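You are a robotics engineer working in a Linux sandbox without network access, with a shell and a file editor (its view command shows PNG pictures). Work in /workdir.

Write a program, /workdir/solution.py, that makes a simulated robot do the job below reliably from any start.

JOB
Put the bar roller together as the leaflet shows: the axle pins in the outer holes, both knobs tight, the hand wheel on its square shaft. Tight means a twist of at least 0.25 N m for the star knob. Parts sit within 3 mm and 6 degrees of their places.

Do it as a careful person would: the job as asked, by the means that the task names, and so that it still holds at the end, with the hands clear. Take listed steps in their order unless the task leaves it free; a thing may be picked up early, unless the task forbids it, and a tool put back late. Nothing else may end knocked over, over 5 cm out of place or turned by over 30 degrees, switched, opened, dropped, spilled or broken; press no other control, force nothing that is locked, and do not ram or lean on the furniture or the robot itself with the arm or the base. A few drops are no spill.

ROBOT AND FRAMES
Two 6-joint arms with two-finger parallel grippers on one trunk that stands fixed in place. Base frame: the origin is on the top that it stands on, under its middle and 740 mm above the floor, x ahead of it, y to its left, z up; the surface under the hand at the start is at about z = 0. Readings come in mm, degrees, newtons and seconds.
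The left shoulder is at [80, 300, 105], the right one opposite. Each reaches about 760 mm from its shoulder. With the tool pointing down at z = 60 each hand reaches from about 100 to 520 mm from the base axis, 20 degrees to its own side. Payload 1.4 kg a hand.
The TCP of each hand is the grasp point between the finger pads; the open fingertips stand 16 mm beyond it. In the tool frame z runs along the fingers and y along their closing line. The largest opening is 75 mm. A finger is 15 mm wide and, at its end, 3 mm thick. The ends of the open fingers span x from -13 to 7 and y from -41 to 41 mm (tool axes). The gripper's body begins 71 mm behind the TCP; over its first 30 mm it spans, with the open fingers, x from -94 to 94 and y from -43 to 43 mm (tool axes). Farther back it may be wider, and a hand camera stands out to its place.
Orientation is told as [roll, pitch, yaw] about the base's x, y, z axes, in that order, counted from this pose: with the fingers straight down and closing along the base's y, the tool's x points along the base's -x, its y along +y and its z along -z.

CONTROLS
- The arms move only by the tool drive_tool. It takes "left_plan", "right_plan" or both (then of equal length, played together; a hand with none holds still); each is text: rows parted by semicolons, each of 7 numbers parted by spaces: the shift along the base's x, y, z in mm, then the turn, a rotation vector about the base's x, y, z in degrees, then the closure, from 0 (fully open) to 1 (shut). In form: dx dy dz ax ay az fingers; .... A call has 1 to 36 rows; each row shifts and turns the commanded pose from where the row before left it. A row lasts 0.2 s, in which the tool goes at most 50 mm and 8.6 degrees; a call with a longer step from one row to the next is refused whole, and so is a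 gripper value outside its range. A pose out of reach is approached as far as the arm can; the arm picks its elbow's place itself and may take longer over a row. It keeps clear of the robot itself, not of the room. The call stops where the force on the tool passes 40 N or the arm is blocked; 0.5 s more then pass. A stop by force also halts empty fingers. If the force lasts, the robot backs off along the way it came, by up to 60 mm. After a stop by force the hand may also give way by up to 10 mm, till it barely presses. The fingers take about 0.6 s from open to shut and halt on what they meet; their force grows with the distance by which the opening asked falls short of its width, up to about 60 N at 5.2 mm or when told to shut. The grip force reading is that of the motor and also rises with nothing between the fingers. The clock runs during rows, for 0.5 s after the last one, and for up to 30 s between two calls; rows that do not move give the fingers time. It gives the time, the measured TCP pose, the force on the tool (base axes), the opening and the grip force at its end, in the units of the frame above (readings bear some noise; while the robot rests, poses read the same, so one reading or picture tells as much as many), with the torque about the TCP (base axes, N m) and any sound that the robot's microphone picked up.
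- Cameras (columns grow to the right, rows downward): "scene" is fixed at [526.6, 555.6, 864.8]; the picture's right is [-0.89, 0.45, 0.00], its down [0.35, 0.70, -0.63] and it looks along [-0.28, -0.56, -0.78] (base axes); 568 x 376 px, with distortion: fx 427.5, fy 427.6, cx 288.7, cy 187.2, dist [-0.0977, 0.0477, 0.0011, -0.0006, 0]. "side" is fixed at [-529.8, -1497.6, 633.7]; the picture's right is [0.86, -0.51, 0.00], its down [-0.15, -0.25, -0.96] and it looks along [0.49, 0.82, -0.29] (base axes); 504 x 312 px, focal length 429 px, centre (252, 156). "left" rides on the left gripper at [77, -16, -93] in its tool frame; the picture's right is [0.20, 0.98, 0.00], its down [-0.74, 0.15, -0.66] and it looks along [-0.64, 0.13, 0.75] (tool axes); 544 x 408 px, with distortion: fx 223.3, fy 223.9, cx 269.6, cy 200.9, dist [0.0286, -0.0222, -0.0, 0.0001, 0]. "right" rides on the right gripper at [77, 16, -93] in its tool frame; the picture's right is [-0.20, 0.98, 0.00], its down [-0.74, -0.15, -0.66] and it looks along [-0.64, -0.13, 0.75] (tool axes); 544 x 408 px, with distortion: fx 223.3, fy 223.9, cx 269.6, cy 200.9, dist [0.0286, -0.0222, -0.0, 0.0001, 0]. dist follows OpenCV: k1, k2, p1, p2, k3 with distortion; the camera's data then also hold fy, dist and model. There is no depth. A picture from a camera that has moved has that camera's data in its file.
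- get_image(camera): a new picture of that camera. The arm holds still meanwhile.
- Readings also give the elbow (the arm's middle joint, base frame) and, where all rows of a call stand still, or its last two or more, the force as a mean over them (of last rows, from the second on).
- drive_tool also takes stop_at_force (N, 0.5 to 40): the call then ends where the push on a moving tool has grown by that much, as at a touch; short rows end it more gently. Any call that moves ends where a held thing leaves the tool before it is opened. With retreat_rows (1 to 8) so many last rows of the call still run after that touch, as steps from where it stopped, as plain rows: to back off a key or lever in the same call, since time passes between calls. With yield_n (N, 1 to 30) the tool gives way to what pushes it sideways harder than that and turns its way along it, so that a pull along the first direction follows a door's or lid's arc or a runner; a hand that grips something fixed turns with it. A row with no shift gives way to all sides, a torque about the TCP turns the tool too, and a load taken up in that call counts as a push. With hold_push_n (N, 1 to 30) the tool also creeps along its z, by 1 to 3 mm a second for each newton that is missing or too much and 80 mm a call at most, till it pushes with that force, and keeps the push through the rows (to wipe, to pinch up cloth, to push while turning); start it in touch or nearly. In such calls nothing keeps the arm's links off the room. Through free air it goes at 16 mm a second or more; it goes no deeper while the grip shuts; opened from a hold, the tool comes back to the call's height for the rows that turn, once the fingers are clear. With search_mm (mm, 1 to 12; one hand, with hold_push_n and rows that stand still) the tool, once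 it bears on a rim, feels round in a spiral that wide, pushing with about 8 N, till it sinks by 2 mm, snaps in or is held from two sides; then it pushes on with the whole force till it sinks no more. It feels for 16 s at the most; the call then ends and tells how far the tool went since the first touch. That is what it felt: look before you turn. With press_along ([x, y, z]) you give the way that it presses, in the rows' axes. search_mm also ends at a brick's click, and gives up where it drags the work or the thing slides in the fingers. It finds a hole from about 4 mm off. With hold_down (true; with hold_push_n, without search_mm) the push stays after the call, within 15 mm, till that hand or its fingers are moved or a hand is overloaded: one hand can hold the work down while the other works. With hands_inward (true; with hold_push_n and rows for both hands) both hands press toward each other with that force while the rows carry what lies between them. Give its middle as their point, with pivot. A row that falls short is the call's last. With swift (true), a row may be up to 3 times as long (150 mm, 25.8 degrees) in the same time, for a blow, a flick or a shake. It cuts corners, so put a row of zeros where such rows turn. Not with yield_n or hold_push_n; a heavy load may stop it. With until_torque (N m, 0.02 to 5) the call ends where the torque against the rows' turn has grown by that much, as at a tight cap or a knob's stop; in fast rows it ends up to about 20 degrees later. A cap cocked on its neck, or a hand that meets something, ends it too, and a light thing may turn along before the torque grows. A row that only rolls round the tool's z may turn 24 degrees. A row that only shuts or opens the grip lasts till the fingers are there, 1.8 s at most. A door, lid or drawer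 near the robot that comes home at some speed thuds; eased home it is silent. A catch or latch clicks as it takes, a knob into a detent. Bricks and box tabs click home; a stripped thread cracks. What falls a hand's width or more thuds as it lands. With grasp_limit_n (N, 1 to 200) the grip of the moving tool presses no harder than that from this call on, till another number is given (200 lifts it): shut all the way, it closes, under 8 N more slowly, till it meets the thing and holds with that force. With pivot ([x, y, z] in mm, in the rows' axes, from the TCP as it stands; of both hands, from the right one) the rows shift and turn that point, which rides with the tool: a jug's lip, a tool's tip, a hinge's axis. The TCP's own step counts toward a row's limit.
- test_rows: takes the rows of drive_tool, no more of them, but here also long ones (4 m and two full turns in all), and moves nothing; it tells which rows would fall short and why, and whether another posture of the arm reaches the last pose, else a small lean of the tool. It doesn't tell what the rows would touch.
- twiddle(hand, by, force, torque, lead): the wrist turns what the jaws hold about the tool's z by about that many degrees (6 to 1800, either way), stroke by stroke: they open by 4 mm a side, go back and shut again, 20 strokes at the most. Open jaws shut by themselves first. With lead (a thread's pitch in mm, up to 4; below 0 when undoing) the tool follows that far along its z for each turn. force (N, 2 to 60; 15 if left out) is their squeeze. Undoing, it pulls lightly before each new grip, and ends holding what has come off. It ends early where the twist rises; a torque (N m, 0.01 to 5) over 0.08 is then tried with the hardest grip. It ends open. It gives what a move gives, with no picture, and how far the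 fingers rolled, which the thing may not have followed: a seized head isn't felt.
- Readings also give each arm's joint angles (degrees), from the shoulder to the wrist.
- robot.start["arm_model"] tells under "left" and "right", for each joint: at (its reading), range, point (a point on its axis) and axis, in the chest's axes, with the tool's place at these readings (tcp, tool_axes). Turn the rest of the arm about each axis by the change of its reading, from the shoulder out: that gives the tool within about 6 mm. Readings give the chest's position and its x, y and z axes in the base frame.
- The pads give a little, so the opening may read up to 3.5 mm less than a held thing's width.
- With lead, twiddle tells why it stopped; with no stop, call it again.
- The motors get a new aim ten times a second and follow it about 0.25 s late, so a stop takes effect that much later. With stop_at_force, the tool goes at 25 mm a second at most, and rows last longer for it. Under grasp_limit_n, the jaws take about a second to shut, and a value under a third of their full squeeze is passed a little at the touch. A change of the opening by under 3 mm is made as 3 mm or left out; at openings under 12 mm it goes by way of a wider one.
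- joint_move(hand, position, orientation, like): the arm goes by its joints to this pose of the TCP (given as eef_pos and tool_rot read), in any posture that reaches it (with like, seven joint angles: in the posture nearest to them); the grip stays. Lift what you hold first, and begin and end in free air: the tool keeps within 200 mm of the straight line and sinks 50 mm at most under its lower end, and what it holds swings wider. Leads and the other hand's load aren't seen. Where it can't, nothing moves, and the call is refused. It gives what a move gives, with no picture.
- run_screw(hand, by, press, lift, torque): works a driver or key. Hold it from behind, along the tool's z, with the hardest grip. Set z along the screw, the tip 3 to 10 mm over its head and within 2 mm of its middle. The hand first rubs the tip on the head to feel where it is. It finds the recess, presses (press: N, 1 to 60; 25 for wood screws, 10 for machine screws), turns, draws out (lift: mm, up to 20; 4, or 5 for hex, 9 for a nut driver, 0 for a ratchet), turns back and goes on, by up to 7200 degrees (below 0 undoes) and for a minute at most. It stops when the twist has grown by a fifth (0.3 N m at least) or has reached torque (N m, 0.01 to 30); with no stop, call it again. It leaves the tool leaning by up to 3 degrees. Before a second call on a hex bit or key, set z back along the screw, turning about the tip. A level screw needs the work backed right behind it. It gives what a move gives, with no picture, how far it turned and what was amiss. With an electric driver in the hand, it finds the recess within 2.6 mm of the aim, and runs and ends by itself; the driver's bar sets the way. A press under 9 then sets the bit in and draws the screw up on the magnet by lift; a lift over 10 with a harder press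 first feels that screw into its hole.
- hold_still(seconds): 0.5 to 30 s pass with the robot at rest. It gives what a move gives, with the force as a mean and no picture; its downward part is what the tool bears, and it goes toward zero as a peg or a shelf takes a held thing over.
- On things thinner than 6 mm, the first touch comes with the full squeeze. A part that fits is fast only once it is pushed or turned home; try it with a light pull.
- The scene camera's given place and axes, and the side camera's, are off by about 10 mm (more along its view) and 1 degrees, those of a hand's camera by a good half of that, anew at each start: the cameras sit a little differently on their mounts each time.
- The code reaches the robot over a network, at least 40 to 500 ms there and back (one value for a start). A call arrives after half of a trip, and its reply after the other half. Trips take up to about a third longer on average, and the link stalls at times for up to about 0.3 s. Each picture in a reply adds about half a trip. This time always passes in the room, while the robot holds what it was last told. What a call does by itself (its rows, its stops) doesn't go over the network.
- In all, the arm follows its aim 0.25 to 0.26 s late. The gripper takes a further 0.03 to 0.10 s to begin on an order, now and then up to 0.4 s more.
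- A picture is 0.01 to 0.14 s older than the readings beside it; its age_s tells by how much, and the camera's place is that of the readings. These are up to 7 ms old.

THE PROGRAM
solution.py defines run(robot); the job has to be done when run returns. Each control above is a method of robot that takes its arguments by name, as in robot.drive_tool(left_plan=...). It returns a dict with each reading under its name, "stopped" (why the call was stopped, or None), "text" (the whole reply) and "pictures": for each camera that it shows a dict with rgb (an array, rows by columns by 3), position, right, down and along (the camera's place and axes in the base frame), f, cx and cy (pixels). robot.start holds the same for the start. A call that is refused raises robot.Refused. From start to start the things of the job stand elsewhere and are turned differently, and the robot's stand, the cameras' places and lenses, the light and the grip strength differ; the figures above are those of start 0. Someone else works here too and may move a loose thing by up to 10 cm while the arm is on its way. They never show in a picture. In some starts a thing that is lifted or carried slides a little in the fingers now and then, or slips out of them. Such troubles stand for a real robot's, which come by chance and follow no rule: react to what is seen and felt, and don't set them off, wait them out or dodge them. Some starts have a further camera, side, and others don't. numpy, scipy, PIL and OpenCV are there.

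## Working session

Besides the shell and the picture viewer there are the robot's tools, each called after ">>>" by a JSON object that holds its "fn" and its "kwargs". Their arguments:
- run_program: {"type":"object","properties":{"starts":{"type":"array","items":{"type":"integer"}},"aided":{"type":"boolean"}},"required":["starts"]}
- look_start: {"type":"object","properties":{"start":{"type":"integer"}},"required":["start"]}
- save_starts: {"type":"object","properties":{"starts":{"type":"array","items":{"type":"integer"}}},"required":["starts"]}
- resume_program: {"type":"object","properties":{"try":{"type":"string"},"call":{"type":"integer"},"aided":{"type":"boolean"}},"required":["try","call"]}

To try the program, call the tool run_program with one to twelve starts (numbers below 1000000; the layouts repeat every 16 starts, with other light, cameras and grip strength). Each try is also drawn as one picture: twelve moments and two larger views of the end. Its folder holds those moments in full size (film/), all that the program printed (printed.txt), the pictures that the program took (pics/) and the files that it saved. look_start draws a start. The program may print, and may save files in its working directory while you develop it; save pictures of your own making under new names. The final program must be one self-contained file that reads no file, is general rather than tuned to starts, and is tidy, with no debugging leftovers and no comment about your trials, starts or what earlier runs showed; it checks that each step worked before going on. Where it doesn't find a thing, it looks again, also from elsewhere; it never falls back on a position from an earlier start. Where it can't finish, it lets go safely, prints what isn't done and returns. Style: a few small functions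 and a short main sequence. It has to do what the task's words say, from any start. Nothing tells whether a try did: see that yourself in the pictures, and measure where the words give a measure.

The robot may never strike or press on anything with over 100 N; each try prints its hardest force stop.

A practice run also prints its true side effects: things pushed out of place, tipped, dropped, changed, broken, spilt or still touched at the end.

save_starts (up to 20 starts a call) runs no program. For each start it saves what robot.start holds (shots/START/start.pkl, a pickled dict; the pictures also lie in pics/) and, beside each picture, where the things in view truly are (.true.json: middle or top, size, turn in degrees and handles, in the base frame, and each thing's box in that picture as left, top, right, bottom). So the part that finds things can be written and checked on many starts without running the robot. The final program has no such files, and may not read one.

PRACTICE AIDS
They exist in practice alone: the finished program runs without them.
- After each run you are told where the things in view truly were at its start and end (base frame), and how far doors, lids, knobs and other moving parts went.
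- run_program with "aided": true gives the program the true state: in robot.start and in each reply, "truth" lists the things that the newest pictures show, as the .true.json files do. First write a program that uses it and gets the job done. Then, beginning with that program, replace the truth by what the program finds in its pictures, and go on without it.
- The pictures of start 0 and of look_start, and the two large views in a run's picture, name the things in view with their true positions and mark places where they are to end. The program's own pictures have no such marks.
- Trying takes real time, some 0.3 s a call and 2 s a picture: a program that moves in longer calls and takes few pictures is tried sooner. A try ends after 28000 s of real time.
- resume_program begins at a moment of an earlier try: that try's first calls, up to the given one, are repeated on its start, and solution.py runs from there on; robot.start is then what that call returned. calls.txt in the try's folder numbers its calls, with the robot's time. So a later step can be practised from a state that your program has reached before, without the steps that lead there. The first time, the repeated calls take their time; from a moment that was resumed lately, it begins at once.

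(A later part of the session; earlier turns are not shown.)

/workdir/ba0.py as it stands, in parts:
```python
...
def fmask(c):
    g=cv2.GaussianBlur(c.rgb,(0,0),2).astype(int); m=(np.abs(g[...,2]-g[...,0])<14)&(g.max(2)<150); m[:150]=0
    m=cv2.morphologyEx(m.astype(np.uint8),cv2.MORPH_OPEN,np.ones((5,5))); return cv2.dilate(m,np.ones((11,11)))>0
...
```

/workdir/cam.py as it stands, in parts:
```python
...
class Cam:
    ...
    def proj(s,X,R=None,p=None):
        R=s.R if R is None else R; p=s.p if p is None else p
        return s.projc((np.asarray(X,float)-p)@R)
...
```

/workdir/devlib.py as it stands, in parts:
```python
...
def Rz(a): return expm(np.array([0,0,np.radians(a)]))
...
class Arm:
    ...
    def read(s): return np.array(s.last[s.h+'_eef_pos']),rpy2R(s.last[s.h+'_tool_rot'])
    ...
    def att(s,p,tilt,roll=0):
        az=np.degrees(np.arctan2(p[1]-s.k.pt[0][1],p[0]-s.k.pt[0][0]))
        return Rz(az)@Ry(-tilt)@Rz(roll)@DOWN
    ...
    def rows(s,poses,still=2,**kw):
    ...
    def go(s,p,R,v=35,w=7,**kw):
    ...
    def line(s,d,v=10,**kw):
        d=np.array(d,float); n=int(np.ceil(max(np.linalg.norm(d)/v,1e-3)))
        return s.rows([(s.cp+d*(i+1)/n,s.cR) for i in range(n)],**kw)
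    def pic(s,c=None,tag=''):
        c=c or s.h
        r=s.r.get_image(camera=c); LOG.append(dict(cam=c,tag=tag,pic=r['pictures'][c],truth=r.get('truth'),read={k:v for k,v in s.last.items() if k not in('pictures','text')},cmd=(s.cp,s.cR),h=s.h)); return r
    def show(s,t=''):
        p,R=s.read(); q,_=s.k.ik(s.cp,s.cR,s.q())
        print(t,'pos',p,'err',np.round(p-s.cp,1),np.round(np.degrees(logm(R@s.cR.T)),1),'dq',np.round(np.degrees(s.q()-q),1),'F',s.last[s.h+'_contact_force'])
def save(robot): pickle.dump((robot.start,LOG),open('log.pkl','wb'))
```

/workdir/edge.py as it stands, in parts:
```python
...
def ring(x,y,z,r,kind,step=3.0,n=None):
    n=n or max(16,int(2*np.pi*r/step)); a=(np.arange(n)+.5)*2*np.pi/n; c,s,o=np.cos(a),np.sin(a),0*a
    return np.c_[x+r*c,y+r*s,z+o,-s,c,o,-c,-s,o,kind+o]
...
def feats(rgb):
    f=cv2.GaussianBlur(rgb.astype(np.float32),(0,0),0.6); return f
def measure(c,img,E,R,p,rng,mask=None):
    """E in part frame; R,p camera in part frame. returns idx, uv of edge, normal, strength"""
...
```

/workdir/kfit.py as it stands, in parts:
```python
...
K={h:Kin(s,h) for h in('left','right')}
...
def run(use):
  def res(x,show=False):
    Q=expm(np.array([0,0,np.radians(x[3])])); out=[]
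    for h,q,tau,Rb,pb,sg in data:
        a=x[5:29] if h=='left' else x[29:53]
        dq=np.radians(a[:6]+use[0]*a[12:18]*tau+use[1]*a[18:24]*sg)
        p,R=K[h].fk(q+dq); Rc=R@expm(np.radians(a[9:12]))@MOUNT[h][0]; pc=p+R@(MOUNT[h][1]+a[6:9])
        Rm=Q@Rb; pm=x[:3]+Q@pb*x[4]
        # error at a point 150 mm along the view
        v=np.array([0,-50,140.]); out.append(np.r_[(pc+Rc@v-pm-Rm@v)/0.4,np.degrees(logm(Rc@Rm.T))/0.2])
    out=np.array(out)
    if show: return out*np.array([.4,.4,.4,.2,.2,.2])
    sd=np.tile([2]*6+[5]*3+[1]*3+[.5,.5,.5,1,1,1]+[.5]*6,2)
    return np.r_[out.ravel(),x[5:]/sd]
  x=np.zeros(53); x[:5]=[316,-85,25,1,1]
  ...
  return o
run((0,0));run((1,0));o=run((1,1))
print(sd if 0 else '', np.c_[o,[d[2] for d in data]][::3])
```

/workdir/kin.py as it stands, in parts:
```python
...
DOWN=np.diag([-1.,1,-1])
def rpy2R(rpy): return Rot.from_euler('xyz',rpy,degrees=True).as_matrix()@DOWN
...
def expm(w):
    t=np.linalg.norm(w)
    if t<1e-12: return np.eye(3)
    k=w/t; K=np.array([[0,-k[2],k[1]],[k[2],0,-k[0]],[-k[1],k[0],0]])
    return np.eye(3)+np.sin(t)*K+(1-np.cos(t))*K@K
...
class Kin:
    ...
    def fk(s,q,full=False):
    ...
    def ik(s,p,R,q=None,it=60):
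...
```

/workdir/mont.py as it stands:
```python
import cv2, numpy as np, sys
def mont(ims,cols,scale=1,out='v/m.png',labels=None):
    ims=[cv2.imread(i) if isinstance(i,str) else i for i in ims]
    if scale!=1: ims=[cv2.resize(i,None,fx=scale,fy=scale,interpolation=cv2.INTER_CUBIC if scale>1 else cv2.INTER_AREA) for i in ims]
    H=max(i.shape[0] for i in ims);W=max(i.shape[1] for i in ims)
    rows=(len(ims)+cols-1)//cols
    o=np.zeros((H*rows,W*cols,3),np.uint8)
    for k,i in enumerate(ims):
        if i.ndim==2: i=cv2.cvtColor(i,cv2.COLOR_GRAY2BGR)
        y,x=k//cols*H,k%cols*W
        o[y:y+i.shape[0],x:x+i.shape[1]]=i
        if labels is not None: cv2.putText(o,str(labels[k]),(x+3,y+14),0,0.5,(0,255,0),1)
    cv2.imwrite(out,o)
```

```bash
cd /workdir && python3 -c "
from mont import *
import pickle
s,L=pickle.load(open('runs/005_start0/log.pkl','rb'))
print([(i,l['h'][0],l['tag']) for i,l in enumerate(L)])
F=[l for l in L if l['tag']=='finger']
mont([F[i]['pic']['rgb'][100:,:,::-1].copy() for i in (0,3,5,7,10,12)],3)
"
```

```text
[(0, 'l', 'finger'), (1, 'l', 'finger'), (2, 'l', 'finger'), (3, 'l', 'finger'), (4, 'l', 'finger'), (5, 'l', 'finger'), (6, 'l', 'finger'), (7, 'l', 'idle'), (8, 'l', 'idle'), (9, 'l', 'idle'), (10, 'l', 'idle'), (11, 'l', 'idle'), (12, 'l', 'idle'), (13, 'l', 'idle'), (14, 'l', 'pins'), (15, 'l', 'pins'), (16, 'l', 'pins'), (17, 'l', 'pins'), (18, 'l', 'pins'), (19, 'l', 'pins'), (20, 'l', 'pins'), (21, 'l', 'block'), (22, 'l', 'block'), (23, 'l', 'block'), (24, 'l', 'block'), (25, 'l', 'block'), (26, 'l', 'block'), (27, 'l', 'drive'), (28, 'l', 'drive'), (29, 'l', 'drive'), (30, 'l', 'drive'), (31, 'l', 'drive'), (32, 'l', 'drive'), (33, 'r', 'finger'), (34, 'r', 'finger'), (35, 'r', 'finger'), (36, 'r', 'finger'), (37, 'r',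 'finger'), (38, 'r', 'finger'), (39, 'r', 'finger'), (40, 'r', 'cover'), (41, 'r', 'cover'), (42, 'r', 'cover'), (43, 'r', 'cover'), (44, 'r', 'cover'), (45, 'r', 'cover'), (46, 'r', 'cover'), (47, 'r', 'knob'), (48, 'r', 'knob'), (49, 'r', 'knob'), (50, 'r', 'knob'), (51, 'r', 'knob'), (52, 'r', 'knob'), (53, 'r', 'knob'), (54, 'r', 'wheel'), (55, 'r', 'wheel'), (56, 'r', 'wheel'), (57, 'r', 'drive'), (58, 'r', 'drive'), (59, 'r', 'drive'), (60, 'r', 'drive'), (61, 'r', 'drive'), (62, 'r', 'drive')]
```

View /workdir/v/m.png

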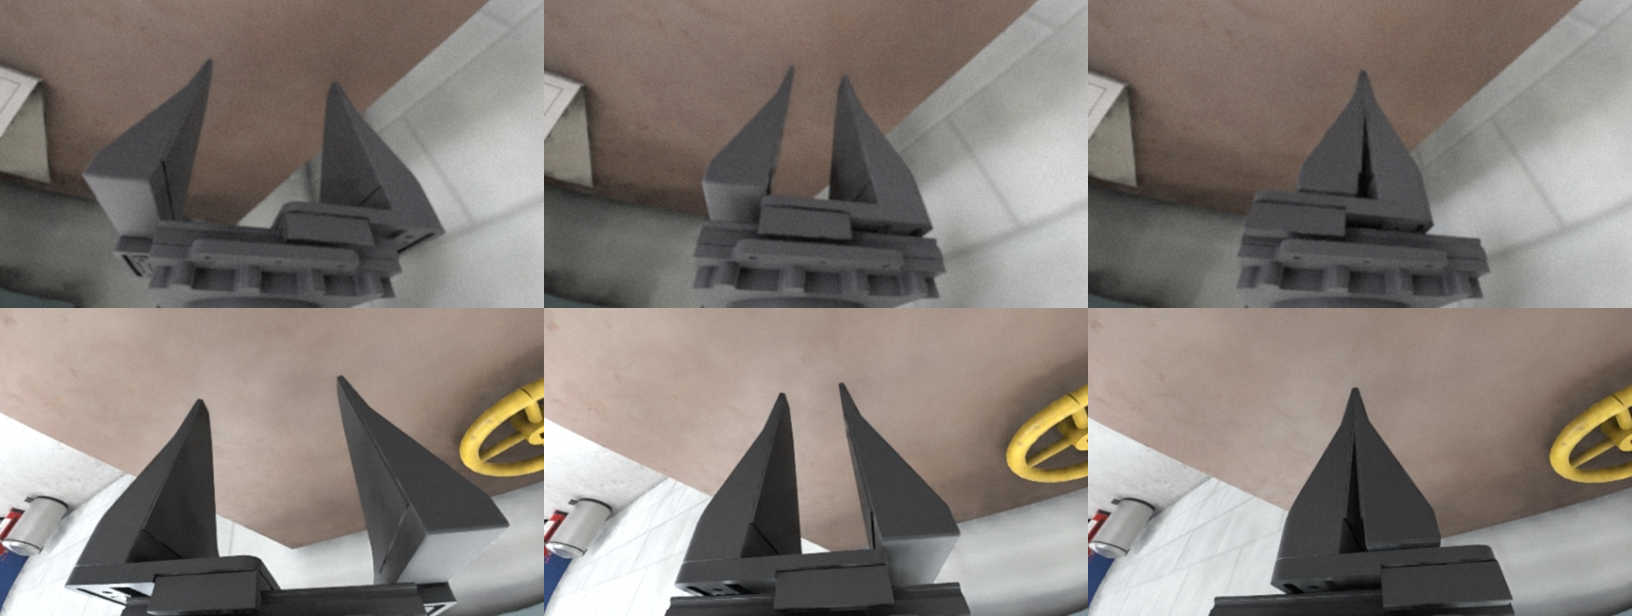

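```bash
cd /workdir && python3 -c "
from mont import *
import pickle
s,L=pickle.load(open('runs/005_start0/log.pkl','rb'))
def cr(i,x0=140,x1=420,y0=0,y1=210): return L[i]['pic']['rgb'][y0:y1,x0:x1,::-1][::-1,::-1].copy()
I=(7,11,14,18,22,25,47,51,55,57,59,62)
mont([cr(i) for i in I],3,2,labels=I)
"
```

```text
(no output)
```

View /workdir/v/m.png

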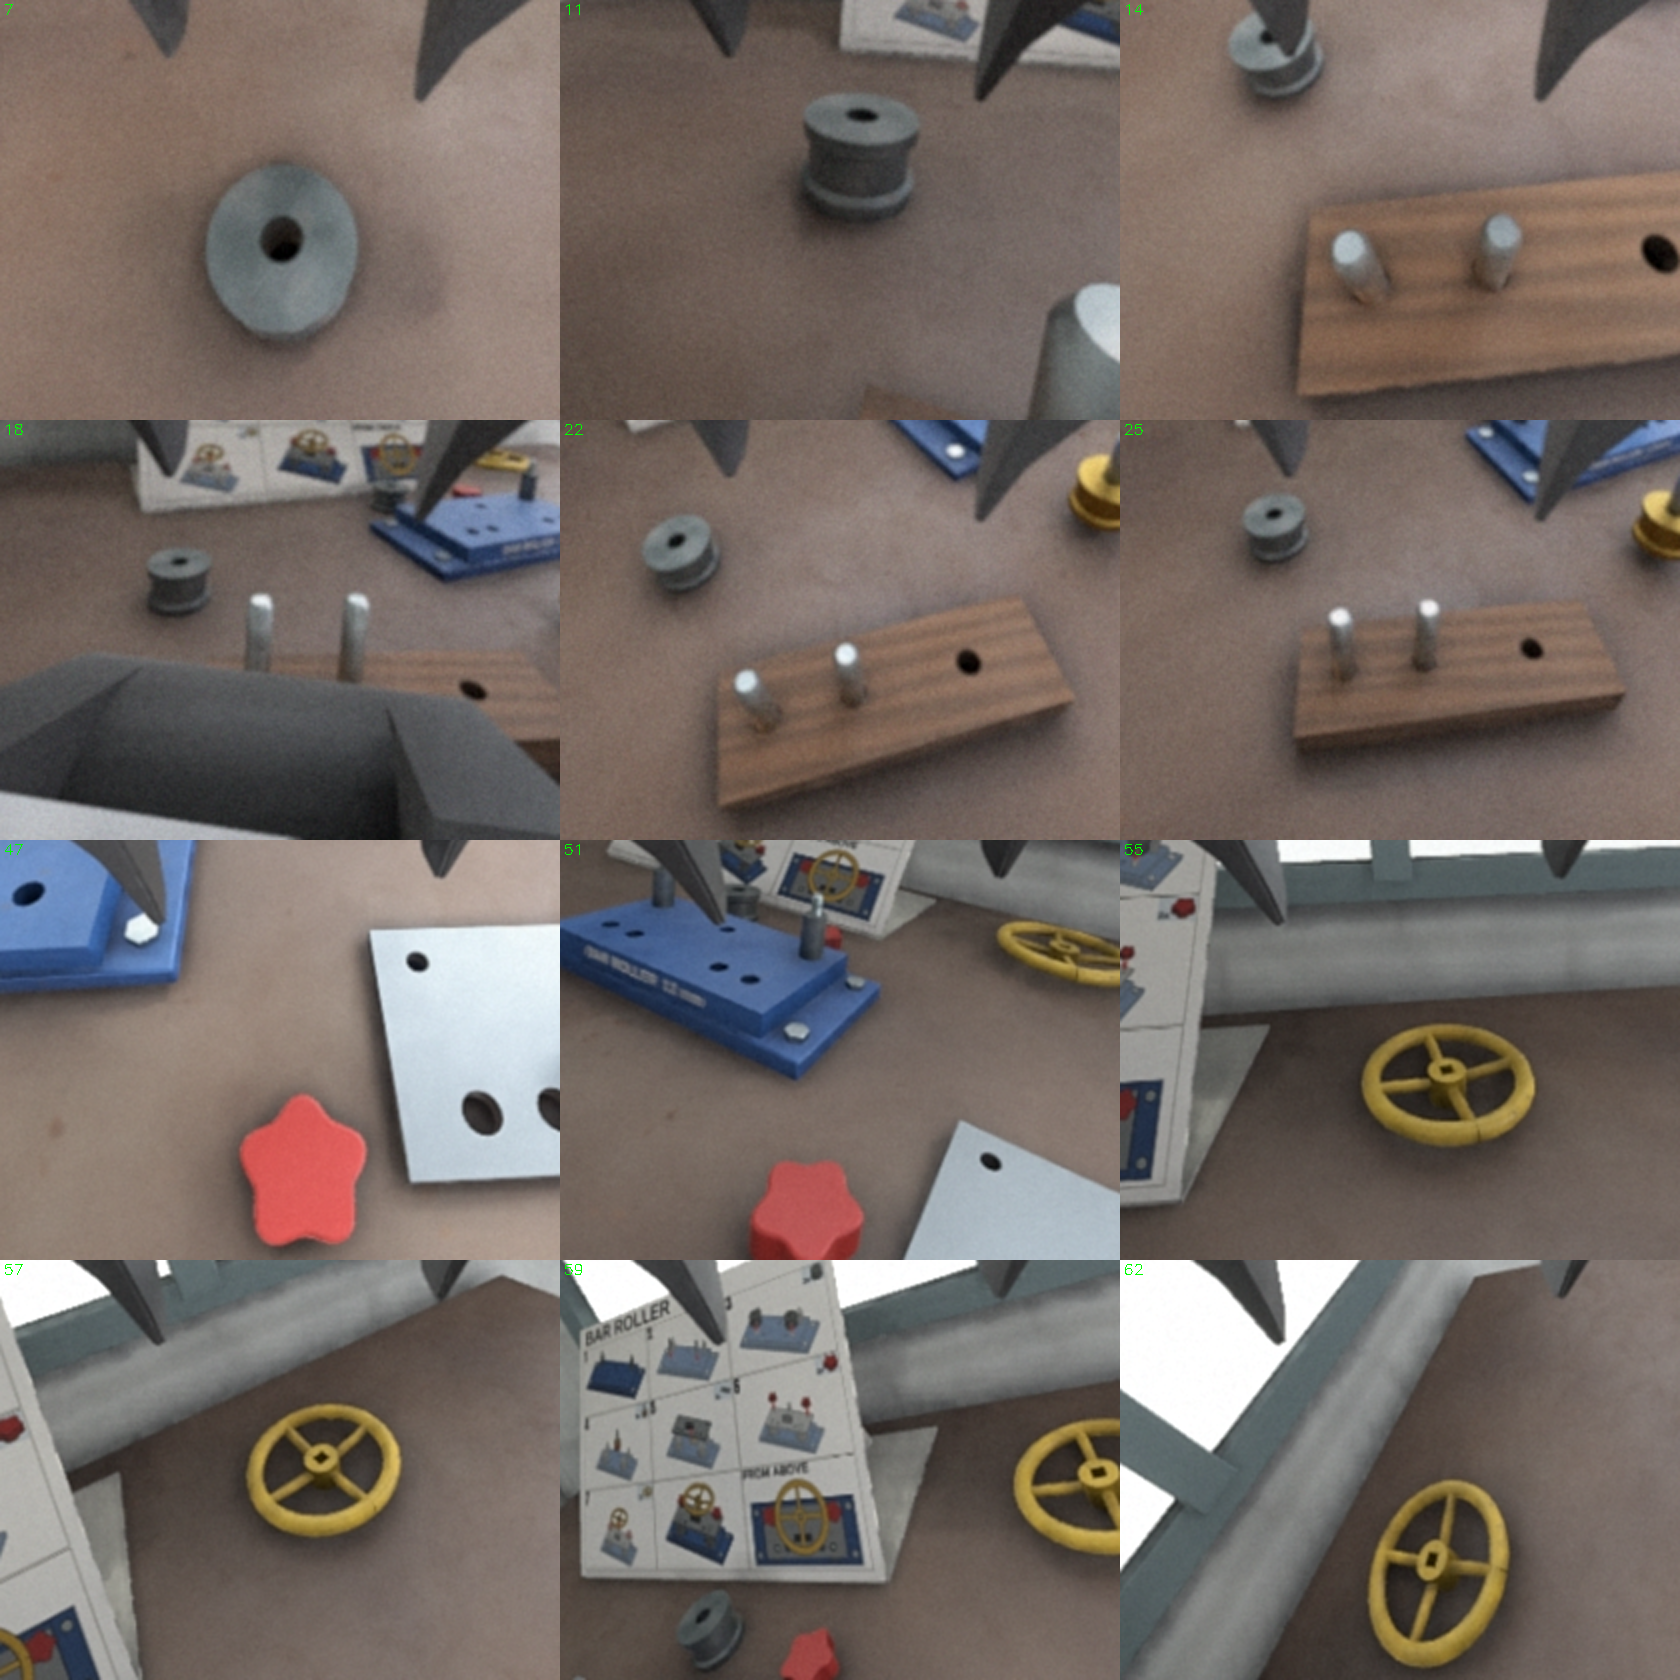

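```bash
cd /workdir && python3 -c "
from mont import *
import pickle
s,L=pickle.load(open('runs/005_start0/log.pkl','rb'))
def cr(i,x0=120,x1=440,y0=0,y1=210): return L[i]['pic']['rgb'][y0:y1,x0:x1,::-1][::-1,::-1].copy()
I=(27,29,30,41,42,45)
mont([cr(i) for i in I],3,1.8,labels=I)
"
```

```text
(no output)
```

View /workdir/v/m.png

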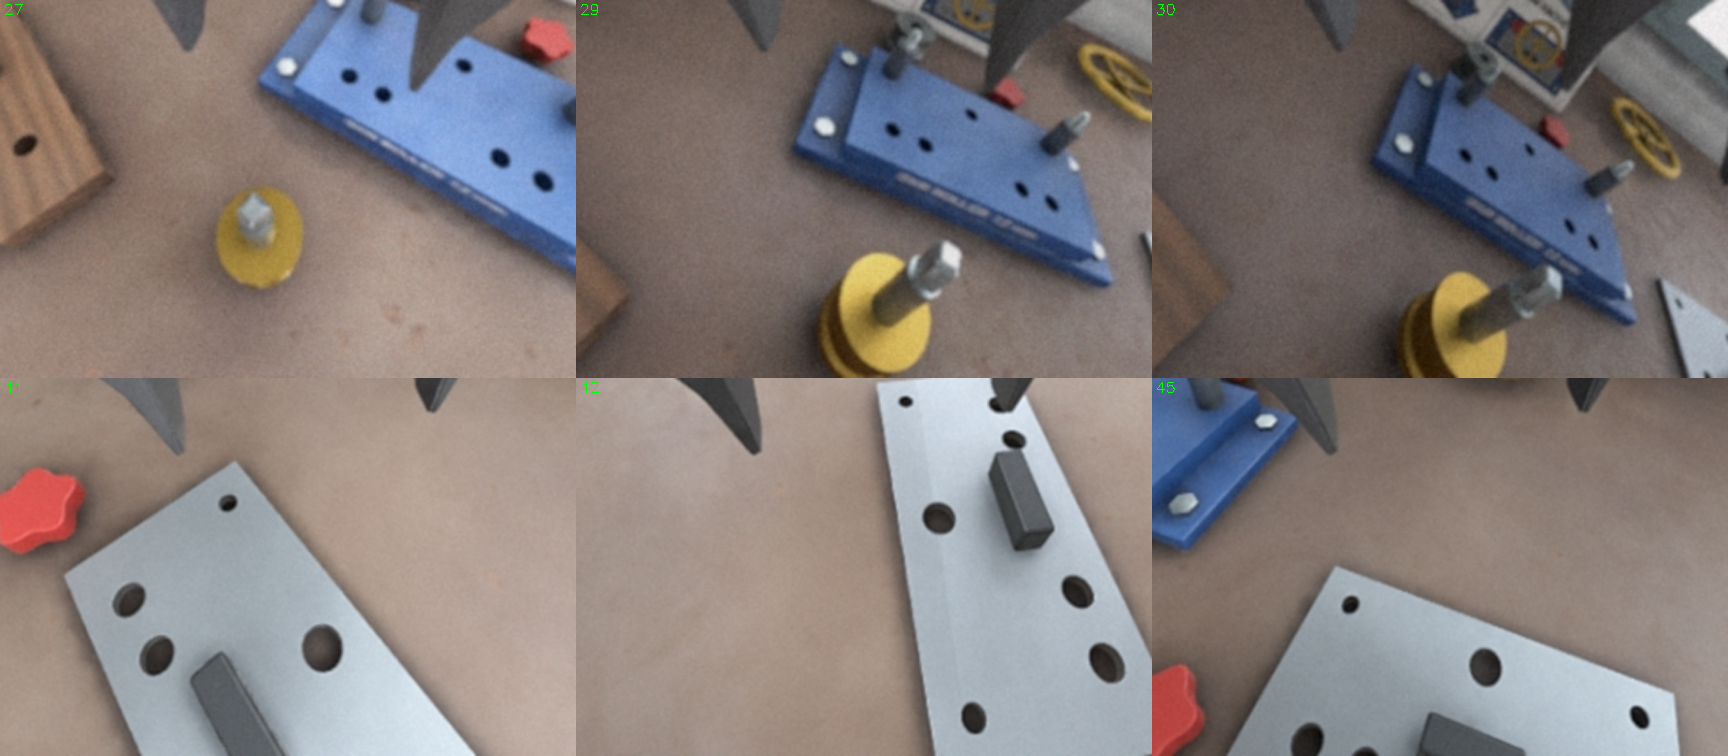

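```bash
cd /workdir && cat > exp.py <<'EOF'
def run(robot):
    np.set_printoptions(precision=2,suppress=True,linewidth=170)
    a=Arm(robot,'left'); b=Arm(robot,'right')
    p=np.array([330,130,140.]); 
    pb=np.array([215,-70,235.]); b.go([300,-300,200],b.att([300,-300,200],30)); b.go(pb,b.att(pb,72)); b.show()
    for yaw,g in ((-33,0),(-33,0.84),(-78,0),(-123,0),(20,0)):
        a.g=g; a.go(p,Rz(yaw)@DOWN); a.show(); b.last=a.last; b.pic(tag='other')
    a.pic('scene')
    print(a.last['text'])
    # what joint_move and blocked rows do to the commanded pose
    a.go([330,250,140],DOWN); a.show('before')
    r=robot.joint_move(hand='left',position=[300,300,130],orientation=[0,-10,0]); a.last=r; print(r['text'][:400]); a.cp=np.array([300,300,130.]); a.cR=rpy2R([0,-10,0]); a.show('jm')
    def dither(a):
        q,_=a.k.ik(a.cp,a.cR,a.q()); db=np.radians([.35,1.0,1.0,.8,.6,.5])*np.array([1,1,-1,1,1,1])
        a.rows([a.k.fk(q+db*f) for f in (1.8,1.8,-1.5,-1.5,1.25,1.25,-1.0,-1.0,0)],still=1)
    dither(a); a.show('dith')
    for p in ([400,200,120],[250,400,100],[420,0,130]):
        a.go(p,a.att(p,20)); a.show('go'); dither(a); a.show('dith')
    a.go([350,350,40],DOWN); a.show('low')
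    a.line([0,0,-45],v=5,stop_at_force=8); print(a.last['text'][:700]); a.show('touch')
    a.rows([]); a.show('still'); a.line([0,0,30]); a.show('up'); dither(a); a.show('dith')
    print(robot.test_rows(left_plan='0 0 300 0 0 0 0;0 0 -300 0 0 0 0')['text'])
    save(robot)
EOF
cat kin.py devlib.py exp.py > solution.py
```

```text
(no output)
```

>>> {"fn": "run_program", "kwargs": {"starts": [0]}}

```text
start 0: the program ran to its end; ended at 54 s after 28 calls; force stops 0; side effects: none; picture: runs/006_start0/film.png
truly, at the start (base frame, mm): axle pin middle [202.0, 240.0, 39.0], turned -108.0 degrees; idle roller middle [332.0, 253.0, 15.0], turned -156.0 degrees; axle pin middle [188.0, 198.0, 39.0], turned -108.0 degrees; idle roller middle [451.0, -20.0, 15.0], turned -103.0 degrees; drive roller middle [203.0, -19.0, 51.0], turned 80.0 degrees; cover plate middle [304.0, -359.0, 15.0], turned -91.0 degrees; hand wheel middle [577.0, -326.0, 14.0], turned -169.0 degrees; star knob middle [435.0, -130.0, 11.0], turned 54.0 degrees; star knob middle [217.0, -253.0, 11.0], turned -2.0 degrees; axle block middle [182.0, 179.0, 11.0], turned -108.0 degrees; leaflet middle [601.0, 49.0, 133.0], turned -91.0 degrees
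truly, at the end (base frame, mm): axle pin middle [202.0, 240.0, 39.0], turned -108.0 degrees; idle roller middle [332.0, 253.0, 15.0], turned -156.0 degrees; axle pin middle [188.0, 198.0, 39.0], turned -108.0 degrees; idle roller middle [451.0, -20.0, 15.0], turned -103.0 degrees; drive roller middle [203.0, -19.0, 51.0], turned 80.0 degrees; cover plate middle [304.0, -359.0, 15.0], turned -91.0 degrees; hand wheel middle [577.0, -326.0, 14.0], turned -169.0 degrees; star knob middle [435.0, -130.0, 11.0], turned 54.0 degrees; star knob middle [217.0, -253.0, 11.0], turned -2.0 degrees; axle block middle [182.0, 179.0, 11.0], turned -108.0 degrees; leaflet middle [601.0, 49.0, 133.0], turned -91.0 degrees
r [-6.   2.5  0.6] [-0.1  0.7  0.2] dq [-0.3 -0.8  0.7  0.7 -0.3  0.1] F [-3.9, 1.3, -2.1]
dith pos [398.7 200.7 117.1] err [-1.3  0.7 -2.9] [-0.   0.3  0.1] dq [-0.1 -0.   0.6 -0.3 -0.1 -0. ] F [-0.3, -0.5, -0.3]
go pos [251.2 398.8 101.9] err [ 1.2 -1.2  1.9] [-0.2  0.4 -0.4] dq [ 0.5  0.5 -0.8  0.7 -0.  -0. ] F [2.2, 0.4, 1.8]
dith pos [249.2 399.2 100.6] err [-0.8 -0.8  0.6] [ 0.2 -0.2  0.1] dq [ 0.2 -0.6  0.2  0.   0.1  0.1] F [-0.5, -0.4, 1.0]
go pos [419.1  -1.4 133. ] err [-0.9 -1.4  3. ] [-0.5 -0.3  0.2] dq [ 0.1 -0.7  0.5 -0.5 -0.   0.5] F [-4.7, 4.4, -1.9]
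dith pos [419.1   0.3 131.4] err [-0.9  0.3  1.4] [-0.1 -0.2 -0.1] dq [ 0.1 -0.4  0.4 -0.1 -0.  -0. ] F [-4.6, 3.7, -2.9]
low pos [348.6 348.7  37.8] err [-1.4 -1.3 -2.2] [0.2 0.9 0.2] dq [ 0.3  0.6 -0.2  0.3  0.4  0.6] F [5.0, -0.2, 1.0]
["stopped in row 9 (left hand): the force on the tool changed by as much as was asked; the commanded pose now lies on the row's line, as far along as the tool got"] stopped in row 9 (left hand): the force on the tool changed by as much as was asked; the commanded pose now lies on the row's line, as far along as the tool got
time: 48.4
left_eef_pos: [349.6, 349.8, 16.9]
left_tool_rot: [0.3, -0.2, 0.1]
left_contact_force: [-1.1, -0.4, 0.1]
left_torque: [0.02, 0.03, 0.01]
left_opening: 74.8
left_finger_force: 0.1
left_joint angles: [-8.3, 18.5, 0.0, 108.2, 53.0, 90.3, -8.3]
left_elbow: [163.1, 315.0, 355.1]
right_eef_pos: [215.5, -70.0, 235.3]
right_tool_rot: [1.3, -71.4, 54.6]
right_contact_force: [-0.4, 0.5, 0.0]
right_torque: [-0.01, -0.01, 0.02]
right_opening: 75.0
right_finger_force: 0.2
right_joint angles: [55.7, -48.4, 0.0, 135.3, 21.7, 89.8, 0.4]
right_elbow: [-39.7, -447.0, 280.0]
left joints allow a turn about the tool's z of: [110.0, -130.0]
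chest position: [-0.1, -0.2, 105.1]
chest axes: [[1.0, 0.0, 0.
touch pos [349.6 349.8  16.9] err [-0.4 -0.2 21.9] [ 0.3 -0.2  0.1] dq [ 0.2 -2.3 -2.2  4.2  0.3  0.2] F [-1.1, -0.4, 0.1]
still pos [349.5 349.7  16.9] err [-0.5 -0.3 21.9] [ 0.4 -0.2  0.1] dq [ 0.2 -2.3 -2.2  4.2  0.3  0.3] F [-3.1, -1.8, -0.1]
up pos [349.5 349.8  40.3] err [-0.5 -0.2 15.3] [0.2 0.7 0.1] dq [ 0.2 -0.6 -2.7  4.   0.3  0.3] F [1.0, -0.3, -2.1]
dith pos [350.1 350.2  45.6] err [ 0.1  0.2 20.6] [-0.1  0.1  0.1] dq [-0.1 -1.4 -3.2  4.6 -0.1  0. ] F [-0.1, -1.2, -0.1]
left hand would fall short: row 1, 2 (row 1: joint 4 at its end (1 is at the shoulder); short by 176.0 mm and 0.0 degrees; another posture of the arm reaches the last pose)
```

```bash
cd /workdir && R=$(ls -d runs/* | tail -1); grep -v "^right_\|^chest" $R/printed.txt | cut -c1-260 | head -40; python3 -c "
from mont import *
import pickle
s,L=pickle.load(open('$R/log.pkl','rb'))
mont([l['pic']['rgb'][::-1,::-1,::-1].copy() for l in L[:6]],3)
"
```

```text
 pos [215.8 -70.  236.7] err [0.8 0.  1.7] [-0.2  0.6 -0.2] dq [-0.3  0.5 -0.9  0.8 -0.2  0.4] F [1.4, 0.1, 2.0]
 pos [334.5 128.7 137. ] err [ 4.5 -1.3 -3. ] [-0.5  0.1  0.6] dq [-0.5  0.8 -0.4 -0.5 -0.5  0.1] F [4.1, -2.3, 1.0]
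 pos [333.3 129.  137. ] err [ 3.3 -1.  -3. ] [-0.4  0.4  0.5] dq [-0.4  0.8 -0.4 -0.3 -0.5 -0. ] F [1.2, -1.1, -0.9]
 pos [330.5 129.1 137.2] err [ 0.5 -0.9 -2.8] [0.1 0.8 0.8] dq [-0.3  1.  -0.6  0.4 -0.4  0.6] F [4.2, -1.7, 1.4]
 pos [329.6 130.8 137.2] err [-0.4  0.8 -2.8] [0.4 1.  0.7] dq [-0.3  0.9 -0.5  0.6 -0.3  0.4] F [4.2, -3.1, 1.8]
 pos [328.  130.2 140.9] err [-2.   0.2  0.9] [-0.2 -0.3 -0.6] dq [ 0.1 -0.7  0.7 -0.4 -0.1 -0.5] F [-5.1, 1.6, -2.1]
time: 19.7
left_eef_pos: [328.0, 130.2, 140.9]
left_tool_rot: [-0.3, -0.2, 19.4]
left_contact_force: [-5.1, 1.6, -2.1]
left_mean force: [-4.83, 1.6, -2.84]
left_torque: [-0.04, -0.02, -0.03]
left_opening: 74.8
left_finger_force: 0.0
left_joint angles: [26.6, 16.2, 0.0, 82.5, 81.0, 89.9, 46.0]
left_elbow: [144.0, 258.0, 358.9]
left joints allow a turn about the tool's z of: [170.0, -70.0]
before pos [328.1 250.  138.6] err [-1.9 -0.  -1.4] [0.2 0.8 0.4] dq [0.1 0.3 0.1 0.4 0.1 0.4] F [2.8, -0.4, 1.8]
time: 22.8
left_eef_pos: [300.2, 299.7, 130.2]
left_tool_rot: [0.1, -9.5, 0.1]
left_contact_force: [5.1, -1.2, 3.6]
left_torque: [-0.02, 0.13, 0.07]
left_opening: 74.8
left_finger_force: 0.1
left_joint angles: [0.1, -6.2, 0.0, 108.4, 68.3, 90.2, 0.2]
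left_elbow: [52.2, 300.1, 368.1]
jm pos [300.2 299.7 130.2] err [ 0.2 -0.3  0.2] [0.1 0.5 0.1] dq [ 0.1  0.4 -0.4  0.5  0.2  0.2] F [5.1, -1.2, 3.6]
dith pos [300.3 299.3 130. ] err [ 0.3 -0.7 -0. ] [-0.1 -0.  -0.2] dq [ 0.1  0.  -0.  -0.  -0.1 -0.1] F [-0.8, -0.1, -1.2]
go pos [394.  202.5 120.6] err [-6.   2.5  0.6] [-0.1  0.7  0.2] dq [-0.3 -0.8  0.7  0.7 -0.3  0.1] F [-3.9, 1.3, -2.1]
dith pos [398.7 200.7 117.1] err [-1.3  0.7 -2.9] [-0.   0.3  0.1] dq [-0.1 -0.   0.6 -0.3 -0.1 -0. ] F [-0.3, -0.5, -0.3]
go pos [251.2 398.8 101.9] err [ 1.2 -1.2  1.9] [-0.2  0.4 -0.4] dq [ 0.5  0.5 -0.8  0.7 -0.  -0. ] F [2.2, 0.4, 1.8]
dith pos [249.2 399.2 100.6] err [-0.8 -0.8  0.6] [ 0.2 -0.2  0.1] dq [ 0.2 -0.6  0.2  0.   0.1  0.1] F [-0.5, -0.4, 1.0]
go pos [419.1  -1.4 133. ] err [-0.9 -1.4  3. ] [-0.5 -0.3  0.2] dq [ 0.1 -0.7  0.5 -0.5 -0.   0.5] F [-4.7, 4.4, -1.9]
dith pos [419.1   0.3 131.4] err [-0.9  0.3  1.4] [-0.1 -0.2 -0.1] dq [ 0.1 -0.4  0.4 -0.1 -0.  -0. ] F [-4.6, 3.7, -2.9]
low pos [348.6 348.7  37.8] err [-1.4 -1.3 -2.2] [0.2 0.9 0.2] dq [ 0.3  0.6 -0.2  0.3  0.4  0.6] F [5.0, -0.2, 1.0]
["stopped in row 9 (left hand): the force on the tool changed by as much as was asked; the commanded pose now lies on the row's line, as far along as the tool got"] stopped in row 9 (left hand): the force on the tool changed by as much as was asked; the comman
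time: 48.4
left_eef_pos: [349.6, 349.8, 16.9]
left_tool_rot: [0.3, -0.2, 0.1]
```

View /workdir/v/m.png

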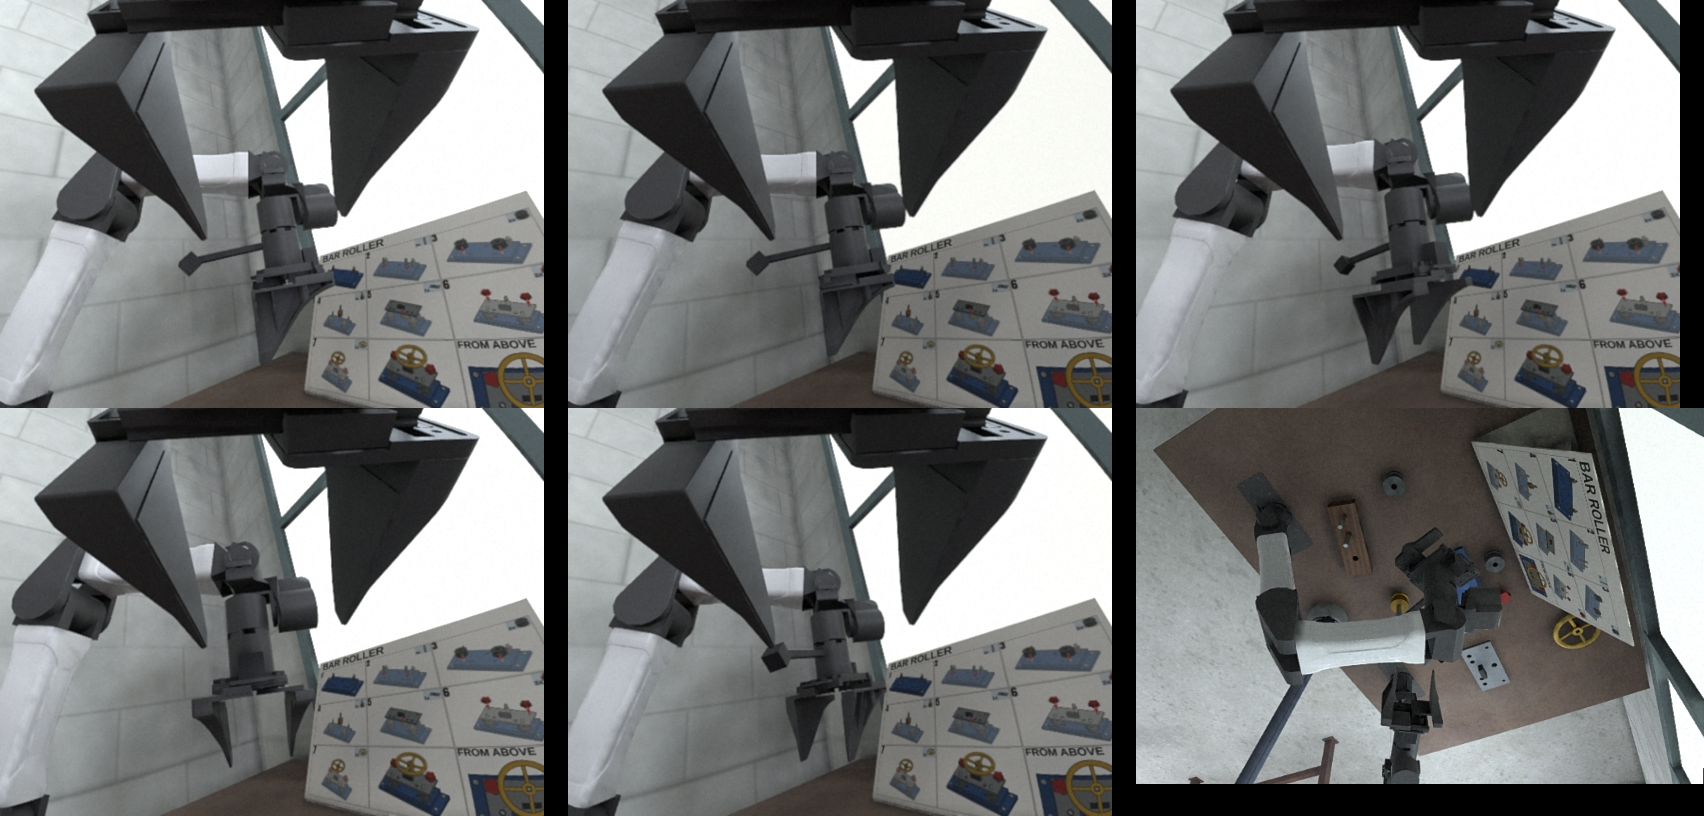

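```bash
cd /workdir && python3 - <<'EOF'
s=open('kfit.py').read()
s=s.replace("out.ravel(),x[5:]/sd]","out.ravel(),x[5:]/sd,(x[4]-66/70)/0.0003,(x[2]-26.5)/0.3]").replace("  return o\n","  pickle.dump((x,MOUNT),open('cal0.pkl','wb'))\n  return o\n").replace("run((0,0));run((1,0));o=run((1,1))\n","run((1,1));run((0,1))\n")
s=s[:s.index("print(sd if 0")]
open('kfit.py','w').write(s)
EOF
python3 kfit.py
cat > cal0.py <<'EOF'
from cam import *
import pickle
x,MOUNT=pickle.load(open('cal0.pkl','rb')); s0=pickle.load(open('shots/0/start.pkl','rb')); K={h:Kin(s0,h) for h in('left','right')}
def mount(h):
    a=x[5:29] if h=='left' else x[29:53]
    return expm(np.radians(a[9:12]))@MOUNT[h][0],MOUNT[h][1]+a[6:9]
def tool(h,rd):
    a=x[5:29] if h=='left' else x[29:53]
    q,e=K[h].ik(np.array(rd[h+'_eef_pos']),rpy2R(rd[h+'_tool_rot']),np.radians(np.array(rd[h+'_joint angles'])[J]))
    return K[h].fk(q+np.radians(a[:6]))
def calcam(l):
    h=l['cam']; c=Cam(l['pic']); p,R=tool(h,l['read']); Rm,pm=mount(h); c.R=R@Rm; c.p=p+R@pm; return c
EOF
python3 - <<'EOF'
from cal0 import *
from mont import *
s,L=pickle.load(open('runs/005_start0/log.pkl','rb'))
ims=[]
def plane(c,y,o=None,R=None):
    xs=np.arange(-110,110,0.4); zs=np.arange(-130,30,0.4); X=np.stack([np.tile(xs,(len(zs),1)),np.full((len(zs),len(xs)),y),np.tile(zs[:,None],(1,len(xs)))],-1)
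    if o is not None: X=o+X@R.T
    uv=c.proj(X).astype(np.float32); im=cv2.remap(c.rgb,uv[...,0],uv[...,1],cv2.INTER_CUBIC)[:,:,::-1]; im=(255*(im/255.)**0.6).astype(np.uint8).copy()
    for xx in range(-100,110,20):
        for zz in range(-120,30,20): cv2.circle(im,(int((xx+110)/.4),int((zz+130)/.4)),3 if xx==0==zz else 1,(0,0,255),-1)
    return im
for i,y in ((0,37.5),(0,-37.5),(33,-37.5),(33,37.5)):
    c=Cam(L[i]['pic']); c.R,c.p=mount(L[i]['h']); ims.append(plane(c,y))
s,L2=pickle.load(open('runs/006_start0/log.pkl','rb'))
for i,y in((1,-6),(0,-37.5)):
    c=calcam(L2[i]); p,R=tool('left',L2[i]['read']); ims.append(plane(c,y,p,R))
mont(ims,3)
EOF
```

```text
left [ 76.94 -15.76 -92.01] [-0.6  -0.49  1.3 ]
right [ 76.8   16.08 -93.39] [-0.51 -0.63  1.69]
use (1, 1) base [315.56 -79.13  26.5    0.41] scale 0.9429 +- 0.0003 [0.78 1.05 0.3  0.16] rms [0.32 0.25 0.27 0.09 0.1  0.11] med [0.22 0.12 0.13 0.05 0.06 0.06]
  off [ 0.34  0.95 -1.29  1.22  2.03 -1.76] mount [ 2.34 -2.53 -6.07 -0.35 -0.06  0.61] 
  comp [ 0.   -0.01  0.1   0.36  0.43 -0.18] lash [-0.11 -0.06  0.   -0.01  0.02 -0.06]
  off [ 0.91 -0.28  1.34 -0.92  1.87 -0.04] mount [-2.84  0.6   7.78 -0.26  0.75 -0.09] 
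  comp [ 0.   -0.01 -0.08  0.33  0.53 -0.21] lash [-0.15  0.03  0.03  0.01 -0.06 -0.02]
use (0, 1) base [315.14 -78.66  26.57   0.46] scale 0.9428 +- 0.0003 [0.57 0.65 0.3  0.14] rms [0.36 0.25 0.28 0.08 0.12 0.11] med [0.25 0.13 0.17 0.05 0.08 0.07]
  off [ 0.34  0.79 -0.39  1.19  2.   -1.71] mount [ 2.04 -2.52 -7.13 -0.4  -0.2   0.6 ] 
  comp [-0.  0. -0.  0. -0.  0.] lash [-0.11 -0.06  0.01 -0.01  0.02 -0.05]
  off [ 0.99 -0.24  1.16 -0.98  1.86 -0.  ] mount [-3.08  0.69  6.6  -0.25  0.59 -0.09] 
  comp [ 0. -0.  0. -0.  0. -0.] lash [-0.14  0.04  0.05  0.   -0.06 -0.01]
```

View /workdir/v/m.png

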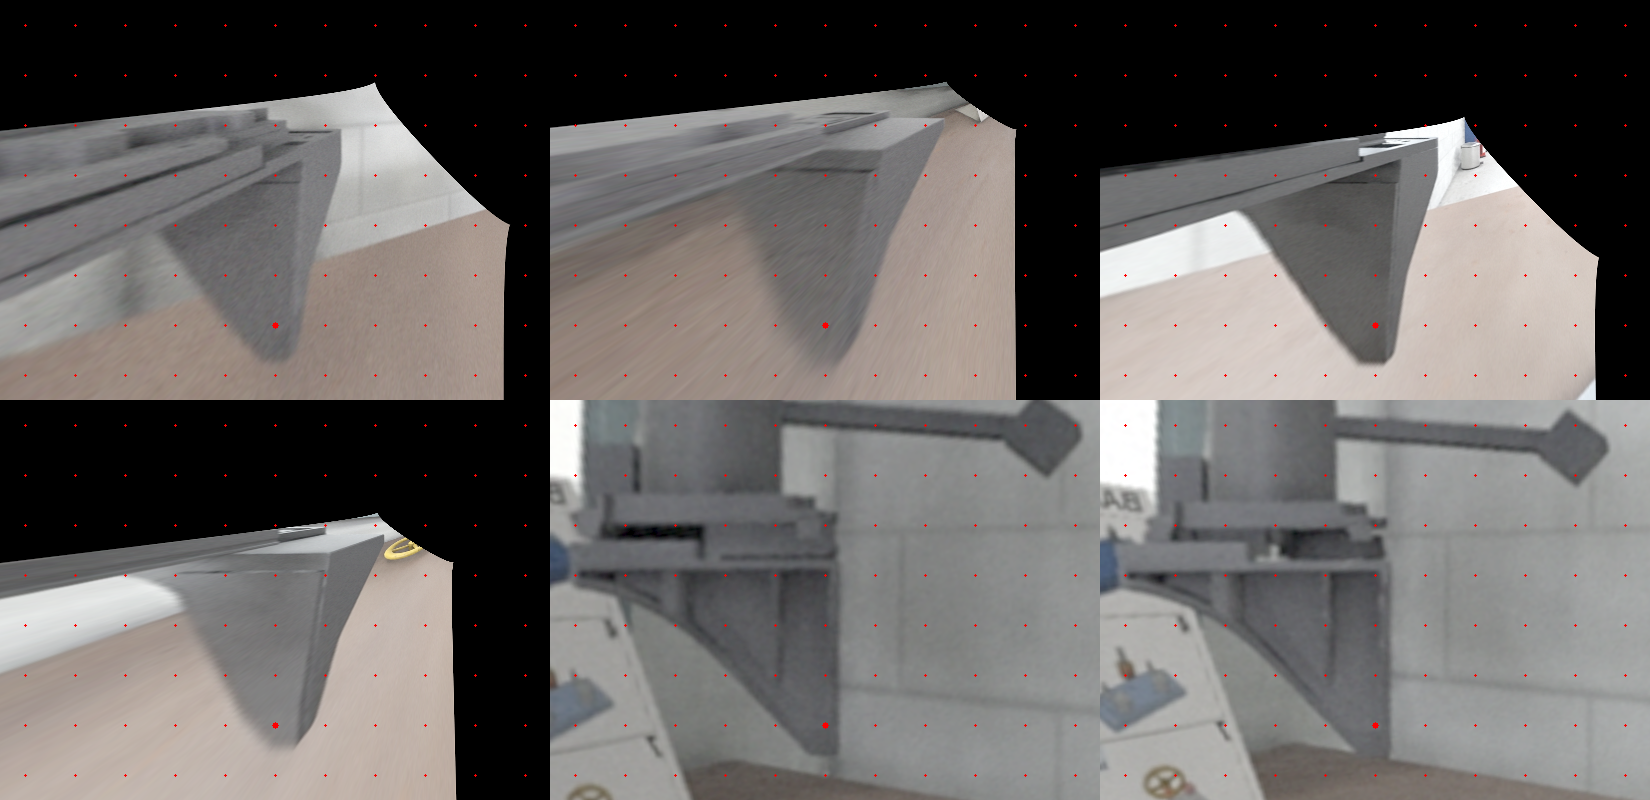

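```bash
cd /workdir && cat > t1.py <<'EOF'
from ba0 import *
G,D=pickle.load(open('ba0.pkl','rb'))
LL=[l for l in L if any(np.allclose(l['pic']['position'],d[2]['position']) for d in D)]
for gam in (0.7,1,1.5,2.2):
  for h in('left','right'):
    rows=[]
    for l,d in zip(LL,D):
        if l['h']!=h: continue
        c=Cam(l['pic']); R,p=d[3]; img=feats(140*(c.rgb/140.)**gam)
        for y in (70,-70,42.44,-42.44):
            E=ring(0,y,0,6.3,1,n=32); i,uv,n,st=measure(c,img,E,R,p,2.5,fmask(c))
            if len(i)<32: continue
            c.R,c.p=R,p; X=c.hit(uv,0); rows.append((np.linalg.norm(X[:,:2]-X[:,:2].mean(0),axis=1).mean()*66/70,np.linalg.norm(p-[0,y,0])))
    rows=np.array(rows); print(gam,h,len(rows),'r mean',rows[:,0].mean().round(3),'fit r0,slope/100mm',(np.polyfit(rows[:,1]/100,rows[:,0],1)[::-1]).round(3))
EOF
python3 t1.py
```

```text
0.7 left 83 r mean 5.19 fit r0,slope/100mm [ 7.66 -0.95]
0.7 right 82 r mean 5.782 fit r0,slope/100mm [ 6.87 -0.43]
1 left 83 r mean 5.485 fit r0,slope/100mm [ 7.38 -0.73]
1 right 82 r mean 5.906 fit r0,slope/100mm [ 6.78 -0.35]
1.5 left 83 r mean 5.852 fit r0,slope/100mm [ 7.03 -0.45]
1.5 right 82 r mean 6.073 fit r0,slope/100mm [ 6.68 -0.24]
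2.2 left 83 r mean 6.196 fit r0,slope/100mm [ 6.71 -0.2 ]
2.2 right 82 r mean 6.252 fit r0,slope/100mm [ 6.54 -0.12]
```

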